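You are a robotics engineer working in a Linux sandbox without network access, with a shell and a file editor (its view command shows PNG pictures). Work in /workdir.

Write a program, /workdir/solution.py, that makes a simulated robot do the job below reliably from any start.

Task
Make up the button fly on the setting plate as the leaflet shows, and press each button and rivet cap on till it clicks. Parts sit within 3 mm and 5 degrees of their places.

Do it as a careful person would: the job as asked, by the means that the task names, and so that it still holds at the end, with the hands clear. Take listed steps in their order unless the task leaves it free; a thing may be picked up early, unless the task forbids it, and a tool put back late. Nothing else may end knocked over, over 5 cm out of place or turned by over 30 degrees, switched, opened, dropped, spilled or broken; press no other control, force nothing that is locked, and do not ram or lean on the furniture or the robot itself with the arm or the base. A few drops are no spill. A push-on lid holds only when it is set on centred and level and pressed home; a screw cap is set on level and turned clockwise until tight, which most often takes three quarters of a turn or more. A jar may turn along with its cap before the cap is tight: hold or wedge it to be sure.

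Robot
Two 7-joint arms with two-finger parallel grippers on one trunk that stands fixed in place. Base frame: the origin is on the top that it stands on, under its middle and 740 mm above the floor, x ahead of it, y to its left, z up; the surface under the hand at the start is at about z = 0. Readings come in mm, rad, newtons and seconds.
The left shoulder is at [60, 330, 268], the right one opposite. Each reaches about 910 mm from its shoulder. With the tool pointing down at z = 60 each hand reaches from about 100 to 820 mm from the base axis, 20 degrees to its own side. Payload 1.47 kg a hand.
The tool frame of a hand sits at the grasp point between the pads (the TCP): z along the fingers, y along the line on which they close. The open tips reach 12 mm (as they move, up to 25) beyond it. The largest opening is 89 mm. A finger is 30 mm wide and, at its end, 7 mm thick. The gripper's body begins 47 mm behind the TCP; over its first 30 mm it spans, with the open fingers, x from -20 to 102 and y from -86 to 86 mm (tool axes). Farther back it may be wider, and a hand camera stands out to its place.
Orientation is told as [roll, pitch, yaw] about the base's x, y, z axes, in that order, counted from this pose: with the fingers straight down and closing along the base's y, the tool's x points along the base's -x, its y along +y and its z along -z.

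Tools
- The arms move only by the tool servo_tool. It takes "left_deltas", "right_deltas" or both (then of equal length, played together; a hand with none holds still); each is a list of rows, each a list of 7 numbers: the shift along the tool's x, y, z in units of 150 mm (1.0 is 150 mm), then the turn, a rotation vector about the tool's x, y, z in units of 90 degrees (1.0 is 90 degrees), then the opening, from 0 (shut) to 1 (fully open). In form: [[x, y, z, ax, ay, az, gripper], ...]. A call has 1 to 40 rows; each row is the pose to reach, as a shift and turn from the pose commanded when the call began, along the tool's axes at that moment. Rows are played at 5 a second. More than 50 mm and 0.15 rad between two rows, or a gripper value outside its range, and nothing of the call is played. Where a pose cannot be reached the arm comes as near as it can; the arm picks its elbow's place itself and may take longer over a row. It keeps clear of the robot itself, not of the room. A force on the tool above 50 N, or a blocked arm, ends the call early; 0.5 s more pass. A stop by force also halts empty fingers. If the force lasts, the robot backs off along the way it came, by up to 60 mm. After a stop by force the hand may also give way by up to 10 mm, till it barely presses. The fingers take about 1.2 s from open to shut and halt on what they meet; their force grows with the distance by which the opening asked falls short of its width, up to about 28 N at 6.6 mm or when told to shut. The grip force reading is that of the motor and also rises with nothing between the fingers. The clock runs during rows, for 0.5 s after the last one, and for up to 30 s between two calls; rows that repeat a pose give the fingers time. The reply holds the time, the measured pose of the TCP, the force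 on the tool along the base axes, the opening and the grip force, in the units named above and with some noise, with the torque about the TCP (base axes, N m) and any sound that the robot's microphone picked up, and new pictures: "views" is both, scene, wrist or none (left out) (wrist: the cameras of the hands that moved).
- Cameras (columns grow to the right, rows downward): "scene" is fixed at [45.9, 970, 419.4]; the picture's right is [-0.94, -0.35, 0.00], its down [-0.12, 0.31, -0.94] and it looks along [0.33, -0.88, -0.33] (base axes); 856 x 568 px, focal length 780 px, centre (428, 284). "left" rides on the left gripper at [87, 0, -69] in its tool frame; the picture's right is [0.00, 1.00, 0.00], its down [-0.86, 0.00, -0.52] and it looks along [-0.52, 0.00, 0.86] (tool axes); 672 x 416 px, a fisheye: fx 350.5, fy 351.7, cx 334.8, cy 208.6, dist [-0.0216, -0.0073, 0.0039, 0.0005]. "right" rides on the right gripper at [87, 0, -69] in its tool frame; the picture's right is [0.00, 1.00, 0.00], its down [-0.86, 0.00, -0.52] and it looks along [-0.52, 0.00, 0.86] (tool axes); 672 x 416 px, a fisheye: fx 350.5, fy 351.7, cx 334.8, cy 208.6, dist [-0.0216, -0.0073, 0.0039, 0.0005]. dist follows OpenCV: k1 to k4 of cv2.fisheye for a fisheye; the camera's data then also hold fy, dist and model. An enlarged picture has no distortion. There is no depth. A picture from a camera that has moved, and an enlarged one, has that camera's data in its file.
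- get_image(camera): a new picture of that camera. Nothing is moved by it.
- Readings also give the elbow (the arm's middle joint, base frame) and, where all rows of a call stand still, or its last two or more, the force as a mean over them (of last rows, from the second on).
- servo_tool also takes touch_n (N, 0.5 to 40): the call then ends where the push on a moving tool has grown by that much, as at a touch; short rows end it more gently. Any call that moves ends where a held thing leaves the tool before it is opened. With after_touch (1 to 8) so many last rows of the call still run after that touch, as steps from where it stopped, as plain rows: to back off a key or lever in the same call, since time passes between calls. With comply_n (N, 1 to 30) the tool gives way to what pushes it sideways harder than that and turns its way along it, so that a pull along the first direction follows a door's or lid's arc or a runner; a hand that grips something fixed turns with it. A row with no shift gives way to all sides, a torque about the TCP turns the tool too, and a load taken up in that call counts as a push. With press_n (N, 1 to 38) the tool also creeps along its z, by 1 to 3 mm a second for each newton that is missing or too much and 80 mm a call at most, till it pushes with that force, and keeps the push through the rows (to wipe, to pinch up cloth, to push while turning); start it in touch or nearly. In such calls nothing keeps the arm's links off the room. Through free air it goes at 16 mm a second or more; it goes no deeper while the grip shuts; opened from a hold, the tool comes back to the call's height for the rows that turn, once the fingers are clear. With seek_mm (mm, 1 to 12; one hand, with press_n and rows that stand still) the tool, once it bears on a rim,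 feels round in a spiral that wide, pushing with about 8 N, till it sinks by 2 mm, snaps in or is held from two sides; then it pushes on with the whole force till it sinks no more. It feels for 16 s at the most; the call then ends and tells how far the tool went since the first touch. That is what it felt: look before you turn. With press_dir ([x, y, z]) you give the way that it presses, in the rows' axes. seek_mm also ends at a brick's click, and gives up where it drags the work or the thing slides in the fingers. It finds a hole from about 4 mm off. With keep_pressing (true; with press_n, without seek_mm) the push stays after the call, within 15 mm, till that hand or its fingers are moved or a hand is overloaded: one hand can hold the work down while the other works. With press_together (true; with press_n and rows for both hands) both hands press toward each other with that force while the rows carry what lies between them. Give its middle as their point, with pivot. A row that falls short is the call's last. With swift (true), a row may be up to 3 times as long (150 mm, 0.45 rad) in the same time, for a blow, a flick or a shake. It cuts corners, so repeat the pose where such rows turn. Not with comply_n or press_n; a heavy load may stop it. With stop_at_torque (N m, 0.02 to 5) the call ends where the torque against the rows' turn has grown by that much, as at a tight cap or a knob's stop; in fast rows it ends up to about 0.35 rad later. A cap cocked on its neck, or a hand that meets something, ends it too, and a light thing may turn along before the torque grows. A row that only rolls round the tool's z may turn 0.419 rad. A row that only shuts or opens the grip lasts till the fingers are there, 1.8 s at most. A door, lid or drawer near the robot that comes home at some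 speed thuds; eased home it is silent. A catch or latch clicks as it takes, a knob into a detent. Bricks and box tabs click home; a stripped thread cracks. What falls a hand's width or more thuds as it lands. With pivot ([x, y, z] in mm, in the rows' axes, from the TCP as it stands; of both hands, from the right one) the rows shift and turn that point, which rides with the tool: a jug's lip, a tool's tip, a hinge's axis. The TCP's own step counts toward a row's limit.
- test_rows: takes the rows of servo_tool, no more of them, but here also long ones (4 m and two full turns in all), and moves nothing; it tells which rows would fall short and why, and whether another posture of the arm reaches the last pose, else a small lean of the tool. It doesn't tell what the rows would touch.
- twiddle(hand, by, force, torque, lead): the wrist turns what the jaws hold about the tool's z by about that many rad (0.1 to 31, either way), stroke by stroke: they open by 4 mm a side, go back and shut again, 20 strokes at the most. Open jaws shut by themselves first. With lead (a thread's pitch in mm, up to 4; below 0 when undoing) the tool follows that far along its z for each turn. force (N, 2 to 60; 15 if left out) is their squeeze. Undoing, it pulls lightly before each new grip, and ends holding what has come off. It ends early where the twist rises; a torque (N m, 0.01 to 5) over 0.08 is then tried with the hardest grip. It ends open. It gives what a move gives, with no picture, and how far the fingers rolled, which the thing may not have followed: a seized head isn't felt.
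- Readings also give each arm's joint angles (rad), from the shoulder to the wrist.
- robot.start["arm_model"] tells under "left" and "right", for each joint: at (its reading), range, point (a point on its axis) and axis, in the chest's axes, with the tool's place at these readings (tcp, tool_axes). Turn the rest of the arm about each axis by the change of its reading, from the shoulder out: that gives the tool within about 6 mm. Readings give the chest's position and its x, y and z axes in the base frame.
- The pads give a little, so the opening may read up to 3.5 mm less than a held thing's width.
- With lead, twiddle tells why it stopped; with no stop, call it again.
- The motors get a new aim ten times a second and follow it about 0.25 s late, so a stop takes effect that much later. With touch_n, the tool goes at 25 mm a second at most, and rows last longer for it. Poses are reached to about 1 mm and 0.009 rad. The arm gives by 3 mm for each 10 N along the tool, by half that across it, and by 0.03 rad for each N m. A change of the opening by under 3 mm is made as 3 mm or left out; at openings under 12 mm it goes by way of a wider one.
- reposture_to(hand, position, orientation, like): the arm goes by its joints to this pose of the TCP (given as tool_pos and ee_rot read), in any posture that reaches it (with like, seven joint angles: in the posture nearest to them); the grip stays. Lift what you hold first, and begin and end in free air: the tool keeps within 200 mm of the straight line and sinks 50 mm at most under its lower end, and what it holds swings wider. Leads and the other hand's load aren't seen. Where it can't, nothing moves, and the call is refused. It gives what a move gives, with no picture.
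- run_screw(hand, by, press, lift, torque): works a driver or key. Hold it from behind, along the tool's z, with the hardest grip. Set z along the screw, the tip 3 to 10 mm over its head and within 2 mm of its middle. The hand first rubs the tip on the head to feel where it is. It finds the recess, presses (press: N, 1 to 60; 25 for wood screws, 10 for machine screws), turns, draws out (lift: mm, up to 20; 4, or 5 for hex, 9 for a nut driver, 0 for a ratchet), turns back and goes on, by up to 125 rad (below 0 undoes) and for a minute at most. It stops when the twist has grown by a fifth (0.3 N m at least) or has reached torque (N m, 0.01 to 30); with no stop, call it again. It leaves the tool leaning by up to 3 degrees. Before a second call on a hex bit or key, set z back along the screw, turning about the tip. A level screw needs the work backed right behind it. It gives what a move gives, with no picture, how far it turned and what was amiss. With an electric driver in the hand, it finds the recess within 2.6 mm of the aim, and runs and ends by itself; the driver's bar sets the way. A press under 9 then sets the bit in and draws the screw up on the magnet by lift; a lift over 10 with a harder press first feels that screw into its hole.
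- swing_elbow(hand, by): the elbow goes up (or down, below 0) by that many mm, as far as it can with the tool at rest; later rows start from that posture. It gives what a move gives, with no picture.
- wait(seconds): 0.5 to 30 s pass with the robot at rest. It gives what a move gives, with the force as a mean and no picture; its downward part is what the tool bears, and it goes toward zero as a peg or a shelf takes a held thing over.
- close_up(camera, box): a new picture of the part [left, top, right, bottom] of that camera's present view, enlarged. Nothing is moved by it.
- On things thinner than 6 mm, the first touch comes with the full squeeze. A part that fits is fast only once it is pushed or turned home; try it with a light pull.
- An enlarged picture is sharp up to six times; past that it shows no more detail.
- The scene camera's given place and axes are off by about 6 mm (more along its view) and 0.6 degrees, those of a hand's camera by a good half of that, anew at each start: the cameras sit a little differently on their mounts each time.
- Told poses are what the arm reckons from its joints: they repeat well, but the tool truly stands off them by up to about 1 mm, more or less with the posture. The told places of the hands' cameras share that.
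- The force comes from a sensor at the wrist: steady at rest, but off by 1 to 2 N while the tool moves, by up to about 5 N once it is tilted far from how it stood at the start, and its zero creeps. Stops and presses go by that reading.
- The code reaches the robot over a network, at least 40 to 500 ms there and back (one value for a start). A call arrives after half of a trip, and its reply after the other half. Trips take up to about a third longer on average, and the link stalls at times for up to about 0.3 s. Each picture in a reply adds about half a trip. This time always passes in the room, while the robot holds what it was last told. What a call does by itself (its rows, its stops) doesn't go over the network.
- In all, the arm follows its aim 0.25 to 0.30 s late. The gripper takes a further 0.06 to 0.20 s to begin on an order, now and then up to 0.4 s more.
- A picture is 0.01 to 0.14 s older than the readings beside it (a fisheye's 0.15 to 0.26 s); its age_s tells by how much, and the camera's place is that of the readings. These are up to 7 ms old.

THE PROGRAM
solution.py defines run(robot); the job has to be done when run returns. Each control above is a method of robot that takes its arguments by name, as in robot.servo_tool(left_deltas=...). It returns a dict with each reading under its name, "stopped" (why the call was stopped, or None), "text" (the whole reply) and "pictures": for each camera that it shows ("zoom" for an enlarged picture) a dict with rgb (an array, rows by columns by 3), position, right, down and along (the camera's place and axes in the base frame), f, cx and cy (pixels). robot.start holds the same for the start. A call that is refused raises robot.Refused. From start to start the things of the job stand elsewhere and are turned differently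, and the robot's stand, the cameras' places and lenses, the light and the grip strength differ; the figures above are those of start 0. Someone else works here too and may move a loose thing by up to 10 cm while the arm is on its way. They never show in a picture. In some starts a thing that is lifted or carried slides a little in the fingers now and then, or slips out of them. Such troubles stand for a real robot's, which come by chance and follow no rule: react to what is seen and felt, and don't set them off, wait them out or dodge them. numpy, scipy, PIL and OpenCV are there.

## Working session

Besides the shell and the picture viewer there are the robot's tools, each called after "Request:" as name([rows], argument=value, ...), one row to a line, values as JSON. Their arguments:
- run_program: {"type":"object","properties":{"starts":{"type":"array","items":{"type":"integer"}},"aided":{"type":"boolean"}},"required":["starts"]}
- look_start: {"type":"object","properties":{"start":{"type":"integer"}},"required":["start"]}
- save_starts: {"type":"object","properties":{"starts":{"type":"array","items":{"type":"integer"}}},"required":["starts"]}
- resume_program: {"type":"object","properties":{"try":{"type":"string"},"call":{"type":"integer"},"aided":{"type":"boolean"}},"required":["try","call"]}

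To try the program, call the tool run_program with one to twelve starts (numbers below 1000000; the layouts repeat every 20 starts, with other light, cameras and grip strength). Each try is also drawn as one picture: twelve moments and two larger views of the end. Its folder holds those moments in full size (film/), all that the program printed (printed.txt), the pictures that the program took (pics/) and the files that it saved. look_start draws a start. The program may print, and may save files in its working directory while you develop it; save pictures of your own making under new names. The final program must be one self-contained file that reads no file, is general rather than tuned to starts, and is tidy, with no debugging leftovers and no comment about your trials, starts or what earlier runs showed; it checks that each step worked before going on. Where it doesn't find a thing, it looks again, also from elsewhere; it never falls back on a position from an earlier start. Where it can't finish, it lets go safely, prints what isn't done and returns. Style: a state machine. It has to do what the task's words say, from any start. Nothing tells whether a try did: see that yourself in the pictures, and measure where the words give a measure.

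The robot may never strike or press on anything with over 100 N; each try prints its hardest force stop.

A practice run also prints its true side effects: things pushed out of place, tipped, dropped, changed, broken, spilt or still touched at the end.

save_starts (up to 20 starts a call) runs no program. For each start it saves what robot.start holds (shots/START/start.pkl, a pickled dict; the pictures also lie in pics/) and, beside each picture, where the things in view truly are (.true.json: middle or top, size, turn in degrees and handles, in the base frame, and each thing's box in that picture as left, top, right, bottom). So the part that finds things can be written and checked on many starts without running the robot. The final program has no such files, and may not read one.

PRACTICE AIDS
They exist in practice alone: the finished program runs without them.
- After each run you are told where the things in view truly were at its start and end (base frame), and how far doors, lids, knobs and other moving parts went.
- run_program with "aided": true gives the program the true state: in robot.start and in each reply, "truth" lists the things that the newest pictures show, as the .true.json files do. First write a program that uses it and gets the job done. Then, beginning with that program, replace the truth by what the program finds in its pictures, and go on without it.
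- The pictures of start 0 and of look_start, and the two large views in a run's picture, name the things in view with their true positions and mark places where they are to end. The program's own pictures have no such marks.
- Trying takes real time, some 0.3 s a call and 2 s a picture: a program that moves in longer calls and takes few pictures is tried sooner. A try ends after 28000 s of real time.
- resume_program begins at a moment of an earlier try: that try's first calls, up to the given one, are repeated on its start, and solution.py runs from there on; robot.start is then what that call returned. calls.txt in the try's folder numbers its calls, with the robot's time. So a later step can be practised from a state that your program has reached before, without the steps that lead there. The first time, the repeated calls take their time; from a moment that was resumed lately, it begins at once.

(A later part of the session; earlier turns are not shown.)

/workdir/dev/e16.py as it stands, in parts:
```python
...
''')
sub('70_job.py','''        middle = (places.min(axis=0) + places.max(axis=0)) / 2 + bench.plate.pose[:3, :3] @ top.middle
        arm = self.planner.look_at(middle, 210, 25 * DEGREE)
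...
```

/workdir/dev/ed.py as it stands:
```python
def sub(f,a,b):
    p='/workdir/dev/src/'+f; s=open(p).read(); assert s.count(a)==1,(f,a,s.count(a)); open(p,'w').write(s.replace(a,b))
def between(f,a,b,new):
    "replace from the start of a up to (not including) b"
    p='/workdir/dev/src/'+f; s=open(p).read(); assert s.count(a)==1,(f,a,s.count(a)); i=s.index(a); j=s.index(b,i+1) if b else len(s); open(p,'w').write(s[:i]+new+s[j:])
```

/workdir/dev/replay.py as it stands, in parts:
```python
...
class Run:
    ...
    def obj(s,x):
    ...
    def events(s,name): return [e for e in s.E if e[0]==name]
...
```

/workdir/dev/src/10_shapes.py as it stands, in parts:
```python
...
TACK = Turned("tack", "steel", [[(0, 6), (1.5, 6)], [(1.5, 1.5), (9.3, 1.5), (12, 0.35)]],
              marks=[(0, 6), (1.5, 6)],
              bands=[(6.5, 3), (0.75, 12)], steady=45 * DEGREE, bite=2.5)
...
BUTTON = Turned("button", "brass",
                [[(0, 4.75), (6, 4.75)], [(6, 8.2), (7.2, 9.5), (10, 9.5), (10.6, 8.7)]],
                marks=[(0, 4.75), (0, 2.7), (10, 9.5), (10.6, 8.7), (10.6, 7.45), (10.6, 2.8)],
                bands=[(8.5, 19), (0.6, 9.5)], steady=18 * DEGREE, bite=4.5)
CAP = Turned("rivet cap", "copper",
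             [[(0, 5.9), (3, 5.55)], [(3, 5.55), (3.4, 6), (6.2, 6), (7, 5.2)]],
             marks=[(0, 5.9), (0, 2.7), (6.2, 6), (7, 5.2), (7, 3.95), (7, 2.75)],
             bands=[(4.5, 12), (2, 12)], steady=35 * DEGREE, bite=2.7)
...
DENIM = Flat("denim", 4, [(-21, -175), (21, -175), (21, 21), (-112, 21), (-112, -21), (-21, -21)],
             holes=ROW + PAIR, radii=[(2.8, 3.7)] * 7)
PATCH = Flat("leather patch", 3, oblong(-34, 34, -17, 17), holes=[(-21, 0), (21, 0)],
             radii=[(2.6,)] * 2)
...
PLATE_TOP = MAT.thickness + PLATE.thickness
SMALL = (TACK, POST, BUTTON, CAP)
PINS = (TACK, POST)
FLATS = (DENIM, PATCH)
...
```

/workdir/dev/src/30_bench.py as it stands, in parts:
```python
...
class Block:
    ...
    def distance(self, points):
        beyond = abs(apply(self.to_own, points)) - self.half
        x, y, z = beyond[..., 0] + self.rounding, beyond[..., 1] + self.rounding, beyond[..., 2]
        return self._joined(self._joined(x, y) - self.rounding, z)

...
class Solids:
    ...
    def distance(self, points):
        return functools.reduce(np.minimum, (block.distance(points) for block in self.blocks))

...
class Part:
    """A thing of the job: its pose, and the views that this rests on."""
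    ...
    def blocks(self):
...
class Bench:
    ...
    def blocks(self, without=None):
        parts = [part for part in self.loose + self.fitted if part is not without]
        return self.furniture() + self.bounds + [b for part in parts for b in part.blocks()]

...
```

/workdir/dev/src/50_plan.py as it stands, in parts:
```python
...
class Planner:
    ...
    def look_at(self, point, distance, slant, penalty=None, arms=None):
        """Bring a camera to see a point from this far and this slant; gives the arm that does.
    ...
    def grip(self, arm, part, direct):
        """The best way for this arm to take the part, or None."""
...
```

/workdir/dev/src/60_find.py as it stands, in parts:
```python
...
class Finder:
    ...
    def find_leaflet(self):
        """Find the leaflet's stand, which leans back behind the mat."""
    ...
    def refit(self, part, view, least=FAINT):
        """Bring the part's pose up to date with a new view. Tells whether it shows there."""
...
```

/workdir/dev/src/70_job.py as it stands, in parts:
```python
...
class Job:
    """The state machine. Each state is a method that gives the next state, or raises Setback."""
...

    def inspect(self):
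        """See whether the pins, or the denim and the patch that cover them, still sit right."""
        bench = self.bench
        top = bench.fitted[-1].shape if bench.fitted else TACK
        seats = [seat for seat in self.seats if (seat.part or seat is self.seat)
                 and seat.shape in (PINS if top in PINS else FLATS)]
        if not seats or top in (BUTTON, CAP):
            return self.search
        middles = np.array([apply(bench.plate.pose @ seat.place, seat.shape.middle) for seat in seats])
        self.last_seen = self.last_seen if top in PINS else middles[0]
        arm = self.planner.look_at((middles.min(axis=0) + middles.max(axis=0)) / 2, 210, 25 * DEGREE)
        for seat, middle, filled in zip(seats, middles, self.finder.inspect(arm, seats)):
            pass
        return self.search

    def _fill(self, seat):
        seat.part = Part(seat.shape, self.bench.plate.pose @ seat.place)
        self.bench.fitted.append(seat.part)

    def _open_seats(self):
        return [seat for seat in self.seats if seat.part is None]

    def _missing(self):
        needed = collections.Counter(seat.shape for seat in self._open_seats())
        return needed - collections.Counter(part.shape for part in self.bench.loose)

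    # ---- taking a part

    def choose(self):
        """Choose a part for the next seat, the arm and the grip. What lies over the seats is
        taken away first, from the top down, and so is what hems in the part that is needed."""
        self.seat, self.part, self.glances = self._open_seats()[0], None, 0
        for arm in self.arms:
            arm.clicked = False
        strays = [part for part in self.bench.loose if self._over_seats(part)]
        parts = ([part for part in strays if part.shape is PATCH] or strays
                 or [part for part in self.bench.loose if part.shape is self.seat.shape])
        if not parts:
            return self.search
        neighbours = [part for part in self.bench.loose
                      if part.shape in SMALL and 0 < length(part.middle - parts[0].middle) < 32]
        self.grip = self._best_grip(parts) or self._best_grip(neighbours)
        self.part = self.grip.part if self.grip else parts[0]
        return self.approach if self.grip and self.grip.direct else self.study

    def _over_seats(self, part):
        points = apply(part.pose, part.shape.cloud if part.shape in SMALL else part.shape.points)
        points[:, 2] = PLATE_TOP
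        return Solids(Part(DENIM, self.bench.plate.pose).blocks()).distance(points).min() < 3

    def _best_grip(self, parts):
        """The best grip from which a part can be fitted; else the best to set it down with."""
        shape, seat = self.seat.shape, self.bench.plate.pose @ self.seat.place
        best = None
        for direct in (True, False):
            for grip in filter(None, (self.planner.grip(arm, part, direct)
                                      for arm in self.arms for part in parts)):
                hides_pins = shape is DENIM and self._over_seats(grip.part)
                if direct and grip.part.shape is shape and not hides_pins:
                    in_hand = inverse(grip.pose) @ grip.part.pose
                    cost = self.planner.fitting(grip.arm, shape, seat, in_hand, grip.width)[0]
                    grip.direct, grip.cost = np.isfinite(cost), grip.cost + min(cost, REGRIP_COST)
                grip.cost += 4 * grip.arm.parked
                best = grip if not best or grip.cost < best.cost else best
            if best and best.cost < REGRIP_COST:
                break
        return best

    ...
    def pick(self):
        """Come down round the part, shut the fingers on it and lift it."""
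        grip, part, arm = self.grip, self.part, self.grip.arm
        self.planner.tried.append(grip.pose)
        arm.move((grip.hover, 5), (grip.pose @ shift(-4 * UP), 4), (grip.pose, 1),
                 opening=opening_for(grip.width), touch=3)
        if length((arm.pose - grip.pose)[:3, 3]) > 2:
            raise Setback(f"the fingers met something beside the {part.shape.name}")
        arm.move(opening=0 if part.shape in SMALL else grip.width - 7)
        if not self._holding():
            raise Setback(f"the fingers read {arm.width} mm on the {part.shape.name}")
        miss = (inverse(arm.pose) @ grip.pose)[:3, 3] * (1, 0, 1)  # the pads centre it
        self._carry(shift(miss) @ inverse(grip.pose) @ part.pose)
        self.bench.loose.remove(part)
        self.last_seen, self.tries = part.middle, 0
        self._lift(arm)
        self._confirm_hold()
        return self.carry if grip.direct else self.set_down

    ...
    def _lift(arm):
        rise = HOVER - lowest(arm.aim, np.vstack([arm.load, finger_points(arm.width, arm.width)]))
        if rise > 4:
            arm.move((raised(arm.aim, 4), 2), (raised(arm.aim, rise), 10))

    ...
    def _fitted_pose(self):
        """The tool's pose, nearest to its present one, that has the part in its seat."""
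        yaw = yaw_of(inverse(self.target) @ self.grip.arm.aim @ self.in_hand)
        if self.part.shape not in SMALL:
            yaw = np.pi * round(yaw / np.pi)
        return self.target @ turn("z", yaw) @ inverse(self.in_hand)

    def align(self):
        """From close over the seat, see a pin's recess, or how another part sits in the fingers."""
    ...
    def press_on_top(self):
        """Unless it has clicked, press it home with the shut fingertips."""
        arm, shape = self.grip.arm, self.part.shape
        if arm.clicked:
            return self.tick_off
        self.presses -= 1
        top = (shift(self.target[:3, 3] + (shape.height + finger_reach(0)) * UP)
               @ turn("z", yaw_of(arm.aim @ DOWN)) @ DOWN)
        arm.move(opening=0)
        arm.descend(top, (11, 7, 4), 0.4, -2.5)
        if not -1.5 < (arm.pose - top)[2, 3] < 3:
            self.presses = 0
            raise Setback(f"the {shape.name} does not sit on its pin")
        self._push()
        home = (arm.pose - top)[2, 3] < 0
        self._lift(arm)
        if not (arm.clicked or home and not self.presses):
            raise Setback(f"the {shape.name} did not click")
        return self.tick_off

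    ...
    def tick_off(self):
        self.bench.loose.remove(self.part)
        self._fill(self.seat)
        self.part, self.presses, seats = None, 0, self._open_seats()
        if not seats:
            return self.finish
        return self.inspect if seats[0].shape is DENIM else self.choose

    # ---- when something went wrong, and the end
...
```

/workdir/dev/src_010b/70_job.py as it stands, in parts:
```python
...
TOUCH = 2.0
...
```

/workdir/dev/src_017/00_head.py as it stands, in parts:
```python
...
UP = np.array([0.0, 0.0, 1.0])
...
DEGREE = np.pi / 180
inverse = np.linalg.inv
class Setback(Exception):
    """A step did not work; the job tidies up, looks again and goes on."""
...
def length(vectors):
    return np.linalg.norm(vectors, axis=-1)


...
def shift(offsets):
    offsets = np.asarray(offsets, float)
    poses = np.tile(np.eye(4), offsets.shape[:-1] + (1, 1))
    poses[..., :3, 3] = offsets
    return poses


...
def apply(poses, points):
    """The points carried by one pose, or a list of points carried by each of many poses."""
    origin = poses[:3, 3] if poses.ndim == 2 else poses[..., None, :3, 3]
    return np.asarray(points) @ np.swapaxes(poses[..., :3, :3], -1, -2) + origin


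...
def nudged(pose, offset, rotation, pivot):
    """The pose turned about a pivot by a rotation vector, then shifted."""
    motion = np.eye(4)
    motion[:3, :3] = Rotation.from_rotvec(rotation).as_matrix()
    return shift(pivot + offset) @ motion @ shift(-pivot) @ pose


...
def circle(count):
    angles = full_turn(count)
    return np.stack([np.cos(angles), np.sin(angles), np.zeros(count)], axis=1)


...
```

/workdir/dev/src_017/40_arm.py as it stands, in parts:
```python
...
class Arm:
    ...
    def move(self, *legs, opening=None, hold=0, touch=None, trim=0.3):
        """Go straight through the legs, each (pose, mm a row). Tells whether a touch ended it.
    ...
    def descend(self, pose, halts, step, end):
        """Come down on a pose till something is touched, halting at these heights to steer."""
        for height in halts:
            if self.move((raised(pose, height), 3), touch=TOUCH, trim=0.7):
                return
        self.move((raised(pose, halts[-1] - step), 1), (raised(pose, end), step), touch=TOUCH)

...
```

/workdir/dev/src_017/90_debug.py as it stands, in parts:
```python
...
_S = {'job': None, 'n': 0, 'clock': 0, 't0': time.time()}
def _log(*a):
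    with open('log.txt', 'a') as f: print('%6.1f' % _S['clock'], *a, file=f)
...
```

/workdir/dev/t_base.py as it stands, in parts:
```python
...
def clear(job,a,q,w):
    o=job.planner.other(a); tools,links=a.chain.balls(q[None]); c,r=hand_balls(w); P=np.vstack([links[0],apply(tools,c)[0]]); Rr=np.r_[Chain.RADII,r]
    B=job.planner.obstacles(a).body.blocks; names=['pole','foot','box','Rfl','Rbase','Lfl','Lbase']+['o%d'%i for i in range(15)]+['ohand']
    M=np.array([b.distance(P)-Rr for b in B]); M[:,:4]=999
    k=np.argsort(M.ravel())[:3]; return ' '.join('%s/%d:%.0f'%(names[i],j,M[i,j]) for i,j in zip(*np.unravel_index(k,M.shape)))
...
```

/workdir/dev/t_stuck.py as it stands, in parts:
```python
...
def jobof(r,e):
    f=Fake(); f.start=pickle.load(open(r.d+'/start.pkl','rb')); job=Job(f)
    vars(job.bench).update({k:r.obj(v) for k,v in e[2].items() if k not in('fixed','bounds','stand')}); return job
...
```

```bash
cd /workdir/dev; python - <<'E'
from ed import *
between('70_job.py','    def inspect(self):','    def _fill(','''    def inspect(self):
        """See whether the pins, or the denim and the patch that cover them, still sit right."""
        bench = self.bench
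        top = bench.fitted[-1].shape if bench.fitted else TACK
        seats = [seat for seat in self.seats if (seat.part or seat is self.seat)
                 and seat.shape in (PINS if top in PINS else FLATS)]
        if not seats or top in (BUTTON, CAP):
            return self.search
        places = apply(bench.plate.pose, [apply(seat.place, seat.shape.middle) for seat in seats])
        arm = self.planner.look_at((places.min(axis=0) + places.max(axis=0)) / 2, 210, 25 * DEGREE)
        verdicts = self.finder.inspect(arm, seats)
        if top in FLATS:  # the patch sits right only if the denim does
            verdicts = itertools.accumulate(verdicts, min)
        for seat, place, filled in zip(seats, places, verdicts):
            if filled and not seat.part:
                bench.loose = [old for old in bench.loose if length(old.middle - place) > 8]
                self._fill(seat)
            elif filled is False and seat.part:
                print(f"inspect: a {seat.shape.name} has left its seat")
                bench.fitted.remove(seat.part)
                if top in PINS:
                    bench.loose.append(seat.part)
                seat.part, self.last_seen = None, place
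        return self.search

    def search(self):
        """Look for all the parts that are still needed and not known."""
        if not self.bench.leaflet:
            self.finder.find_leaflet()
        self.finder.search(self.last_seen, self._missing)
        return self.choose

''')
between('70_job.py','    def choose(self):','    def _best_grip(','''    def choose(self):
        """Choose a part for the next seat, the arm and the grip. What has gone astray is cleared
        away first, from the top down, and so is what hems in the part that is needed."""
        self.seat, self.part, self.glances = self._open_seats()[0], None, 0
        for arm in self.arms:
            arm.clicked = False
        strays = [part for part in self.bench.loose if self._astray(part)]
        parts = ([part for part in strays if part.shape is PATCH]
                 or [part for part in strays if part.shape is DENIM] or strays
                 or [part for part in self.bench.loose if part.shape is self.seat.shape])
        if not parts:
            raise Setback(f"no {self.seat.shape.name} has been found")
        neighbours = [part for part in self.bench.loose
                      if part.shape in SMALL and 0 < length(part.middle - parts[0].middle) < 32]
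        self.grip = self._best_grip(parts) or self._best_grip(neighbours)
        self.part = self.grip.part if self.grip else parts[0]
        return self.approach if self.grip and self.grip.direct else self.study

    def _astray(self, part):
        """Whether a flat part is off its rests, or a small one lies where the denim belongs."""
        if part.shape in FLATS:
            return length(part.middle - apply(self.bench.homes[part.shape], part.shape.middle)) > 12
        points = apply(part.pose, part.shape.cloud) * (1, 1, 0) + PLATE_TOP * UP
        return Solids(Part(DENIM, self.bench.plate.pose).blocks()).distance(points).min() < 3

''')
sub('70_job.py','''                hides_pins = shape is DENIM and self._over_seats(grip.part)
                if direct and grip.part.shape is shape and not hides_pins:
''','''                goes_back = shape in FLATS and self._astray(grip.part)
                if direct and grip.part.shape is shape and not goes_back:
''')
sub('70_job.py','''        arm.move(opening=0 if part.shape in SMALL else grip.width - 7)
''','''        if part.shape in FLATS and not grip.direct:  # feel for what is under its thin edges
            arm.move((grip.pose @ shift(4.5 * UP), 0.5), opening=grip.width + 4, touch=TOUCH)
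        arm.move(opening=0 if part.shape in SMALL else grip.width - 7)
''')
sub('70_job.py','''        return self.inspect if seats[0].shape is DENIM else self.choose
''','''        return self.inspect if seats[0].shape is DENIM or self.seat.shape is PATCH else self.choose
''')
sub('70_job.py','if self.part.shape not in SMALL:\n            yaw','if self.part.shape in FLATS:\n            yaw')
E
cat t_gap.py; python t_gap.py '01[67]*' | tail -12; grep -n "not in SMALL" src/*.py; for d in ../runs/01[4-7]_*; do echo $(grep -c "heard.*snap" $d/log.txt) $(grep -c "made up" $d/printed.txt); done | sort | uniq -c
```

```text
import re,glob,sys,numpy as np,collections
G=collections.defaultdict(list)
for f in sorted(glob.glob('/workdir/runs/%s/log.txt'%sys.argv[1])):
    L=open(f).read().splitlines(); name=None; state=None
    for i,l in enumerate(L):
        m=re.search(r'-> grip\((\w+) ([a-z ]+)\[',l)
        if m: name=m.group(2); side=m.group(1)
        m=re.match(r'\s*[\d.]+ ([A-Z_]+) real',l)
        if m:
            if state in('LOWER','SET_DOWN') and last: G[(state,name)].append(last)
            state=m.group(1); last=None
        if state in('LOWER','SET_DOWN') and 'as much as was asked' in l and ' aim ' in L[i-1]:
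            a=float(re.search(r'aim \[([^\]]+)\]',L[i-1]).group(1).split()[2]); z=float(re.search(r'\[([^\]]+)\]',l).group(1).split()[2])
            last=round(z-a-(2.5 if state=='LOWER' else 4),1)
for k,v in G.items(): print(k,len(v),np.quantile(v,[0,.05,.25,.5,.75,.95,1]).round(2), sorted(v) if len(v)<50 else '')
('LOWER', 'tack') 152 [-3.1  -1.74 -1.4  -1.3  -1.1   0.7   2.7 ] 
('LOWER', 'rivet post') 48 [-1.7  -1.6  -1.5  -1.3  -1.18  0.26  0.7 ] [-1.7, -1.6, -1.6, -1.6, -1.5, -1.5, -1.5, -1.5, -1.5, -1.5, -1.5, -1.5, -1.5, -1.5, -1.4, -1.4, -1.4, -1.4, -1.4, -1.4, -1.4, -1.4, -1.3, -1.3, -1.3, -1.3, -1.3, -1.3, -1.3, -1.3, -1.3, -1.2, -1.2, -1.2, -1.2, -1.2, -1.1, -1.1, -1.1, -1.1, -1.1, -1.0, 0.1, 0.1, 0.2, 0.3, 0.4, 0.7]
('LOWER', 'denim') 8 [0.6  0.64 0.92 1.45 3.08 3.56 3.7 ] [0.6, 0.7, 1.0, 1.0, 1.9, 3.0, 3.3, 3.7]
('SET_DOWN', 'denim') 2 [-0.2  -0.12  0.18  0.55  0.92  1.23  1.3 ] [-0.2, 1.3]
('LOWER', 'button') 100 [0.5 0.7 1.1 1.2 1.3 1.5 3.1] 
('LOWER', 'rivet cap') 40 [0.7 0.8 0.9 1.1 1.2 1.3 1.5] [0.7, 0.8, 0.8, 0.9, 0.9, 0.9, 0.9, 0.9, 0.9, 0.9, 0.9, 0.9, 0.9, 1.0, 1.0, 1.0, 1.0, 1.0, 1.1, 1.1, 1.1, 1.1, 1.1, 1.1, 1.1, 1.1, 1.1, 1.1, 1.1, 1.2, 1.2, 1.2, 1.2, 1.2, 1.2, 1.2, 1.3, 1.3, 1.4, 1.5]
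('SET_DOWN', 'button') 7 [-0.3  -0.27 -0.15  0.1   0.25  0.44  0.5 ] [-0.3, -0.2, -0.1, 0.1, 0.2, 0.3, 0.5]
('SET_DOWN', 'rivet cap') 7 [-0.2  -0.2  -0.15  0.2   0.3   0.37  0.4 ] [-0.2, -0.2, -0.1, 0.2, 0.3, 0.3, 0.4]
('SET_DOWN', 'tack') 15 [-0.5  -0.36 -0.25 -0.1   0.35  1.63  1.7 ] [-0.5, -0.3, -0.3, -0.3, -0.2, -0.2, -0.1, -0.1, 0.1, 0.1, 0.3, 0.4, 1.2, 1.6, 1.7]
('LOWER', 'leather patch') 35 [2.2  2.3  2.75 4.2  4.9  5.5  5.8 ] [2.2, 2.3, 2.3, 2.3, 2.4, 2.4, 2.5, 2.5, 2.7, 2.8, 2.8, 3.9, 3.9, 3.9, 4.1, 4.2, 4.2, 4.2, 4.5, 4.5, 4.5, 4.5, 4.6, 4.7, 4.8, 4.9, 4.9, 4.9, 5.2, 5.2, 5.2, 5.4, 5.5, 5.5, 5.8]
('SET_DOWN', 'leather patch') 5 [-0.5  -0.46 -0.3  -0.1  -0.1   0.06  0.1 ] [-0.5, -0.3, -0.1, -0.1, 0.1]
('SET_DOWN', 'rivet post') 2 [0.1  0.11 0.12 0.15 0.18 0.2  0.2 ] [0.1, 0.2]
src/30_bench.py:111:                if part.shape not in SMALL and part is not without]
src/60_find.py:299:        flats = [part for part in bench.loose + bench.fitted if part.shape not in SMALL]
      5 0 0
      1 4 0
     42 7 1
```

```bash
cd /workdir/dev; python - <<'E'
from ed import *
sub('30_bench.py','if part.shape not in SMALL and part is not without','if part.shape in FLATS and part is not without')
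sub('60_find.py','bench.fitted if part.shape not in SMALL]','bench.fitted if part.shape in FLATS]')
sub('70_job.py','''        home = (arm.pose - top)[2, 3] < 0
        self._lift(arm)
        if not (arm.clicked or home and not self.presses):
''','''        self._lift(arm)
        if not arm.clicked:
''')
sub('70_job.py','''        return self.inspect if seats[0].shape is DENIM or self.seat.shape is PATCH else self.choose
''','''        layer_done = seats[0].shape is DENIM or self.seat.shape is PATCH
        return self.inspect if layer_done else self.choose
''')
E
cat > src/94_drop.py <<'E'

# dev only: let go of the flats on purpose, to practise the recovery
_D = collections.Counter(); _carry0 = Job.carry; _choose0 = Job.choose
def carry(self):
    arm, shape = self.grip.arm, self.part.shape
    rng = _S.setdefault('rng', np.random.default_rng(int(abs(self.bench.plate.pose[0, 3]) * 1e6)))
    _D[shape] += 1
    if shape not in FLATS or _D[shape] > (1 if shape is DENIM else 3): return _carry0(self)
    first = arm.aim; _carry0(self); self.setbacks.clear()
    way = circle(360)[rng.integers(360)]; w = arm.opening
    if shape is DENIM and rng.random() < 0.5:
        self.align(); pose = self._fitted_pose(); arm.descend(pose, (20, 16, 12), 0.8, 5)
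        goal = nudged(arm.aim, way * rng.uniform(10, 50), UP * rng.uniform(-.35, .35), arm.aim[:3, 3]); kind = 'drag'
    else:
        back = (first - arm.aim)[:3, 3] * (1, 1, 0) * (rng.uniform(0.1, 0.95) if _D[shape] == 2 or shape is DENIM and rng.random() < 0.7 else 0)
        goal = nudged(arm.aim, back + way * rng.uniform(3, 25 if _D[shape] < 3 else 60) + UP * rng.uniform(0, 20), UP * rng.uniform(-1, 1) * (0.2 if shape is DENIM else 0.5), arm.aim[:3, 3]); kind = 'drop'
    print('INJECT', kind, shape.name, (goal - arm.aim)[:3, 3].round()); _log('INJECT', kind, shape.name)
    with contextlib.suppress(Setback): arm.move((goal, 8 if kind == 'drag' else 25))
    arm.move(opening=w + 14); self._lift(arm); arm.move(opening=w)
    raise Setback('injected')
def choose(self):
    if self._open_seats()[0].shape is BUTTON and not any(map(self._astray, self.bench.loose)): return self.finish
    return _choose0(self)
Job.carry, Job.choose = carry, choose
E
./build.sh 90_debug.py 94_drop.py; awk 'length>100{print FILENAME": "FNR}' src/[0-7]*.py
cat > t_fg.py <<'E'
exec(open('/workdir/dev/t_stuck.py').read().split("if __name__")[0])
for d,ns in (('017_start92',(83,94,97,122)),('017_start100',(145,198,209)),('016_start84',(127,)),('016_start81',(92,)),('016_start87',(111,))):
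    R=Run(d); homes={}
    for e in R.events('identify_flat'):
        a=R.obj(e[1]); homes.setdefault(a[0],R.obj(e[3]).pose)
        if a[2].n not in ns: continue
        job=jobof(R,e); job.bench.homes=homes; part=[p for p in job.bench.loose if p.shape is a[0]][0]
        job.finder.refit(part,a[2]); job.seat=[s for s in job.seats if s.shape is a[0]][0]; t=time.time()
        g=job._best_grip([part]); print(d,a[2].n,a[0].name,part.middle,job._astray(part),g and (g.arm.side,g.direct,g.width,round(g.cost,1),(inverse(g.pose)@part.pose)[:3,3]),'%.1fs'%(time.time()-t))
E
python t_fg.py
```

```text
2177 /workdir/solution.py
017_start92 83 denim [348.55 372.73  26.98] False ('left', np.True_, np.int64(42), np.float64(1.7), array([-57.  ,   0.  ,  18.36])) 0.1s
017_start92 94 denim [328.03 249.73  12.97] True ('left', False, np.int64(42), np.float64(9.3), array([-45.  ,   0.  ,  20.16])) 0.1s
017_start92 97 leather patch [408.86 -39.4   23.99] False ('right', np.True_, np.int64(68), np.float64(1.5), array([ 0.  , -0.  , 14.53])) 0.1s
017_start92 122 denim [259.12 151.72  33.22] True ('left', False, np.int64(42), np.float64(1.5), array([-57.  ,   0.  ,  18.36])) 0.1s
017_start100 145 leather patch [259.48 217.3   31.94] True ('left', False, np.int64(68), np.float64(13.4), array([14.  , -0.  , 16.33])) 0.1s
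017_start100 198 leather patch [257.27 209.34  27.99] True ('right', False, np.int64(68), np.float64(9.4), array([ 0.  , -0.  , 16.33])) 0.1s
017_start100 209 leather patch [259.4  210.11  27.99] True ('right', False, np.int64(68), np.float64(9.5), array([ 0.  ,  0.  , 16.33])) 0.1s
016_start84 127 denim [320.6  102.24  32.91] True ('left', False, np.int64(42), np.float64(9.8), array([-57.  ,   0.  ,  20.16])) 0.1s
016_start81 92 denim [316.26 103.07  36.56] True ('left', False, np.int64(42), np.float64(1.0), array([-57.  ,   0.  ,  18.36])) 0.1s
016_start87 111 denim [269.2  151.82  24.99] True ('left', False, np.int64(42), np.float64(9.1), array([-57.  ,   0.  ,  20.16])) 0.1s
```

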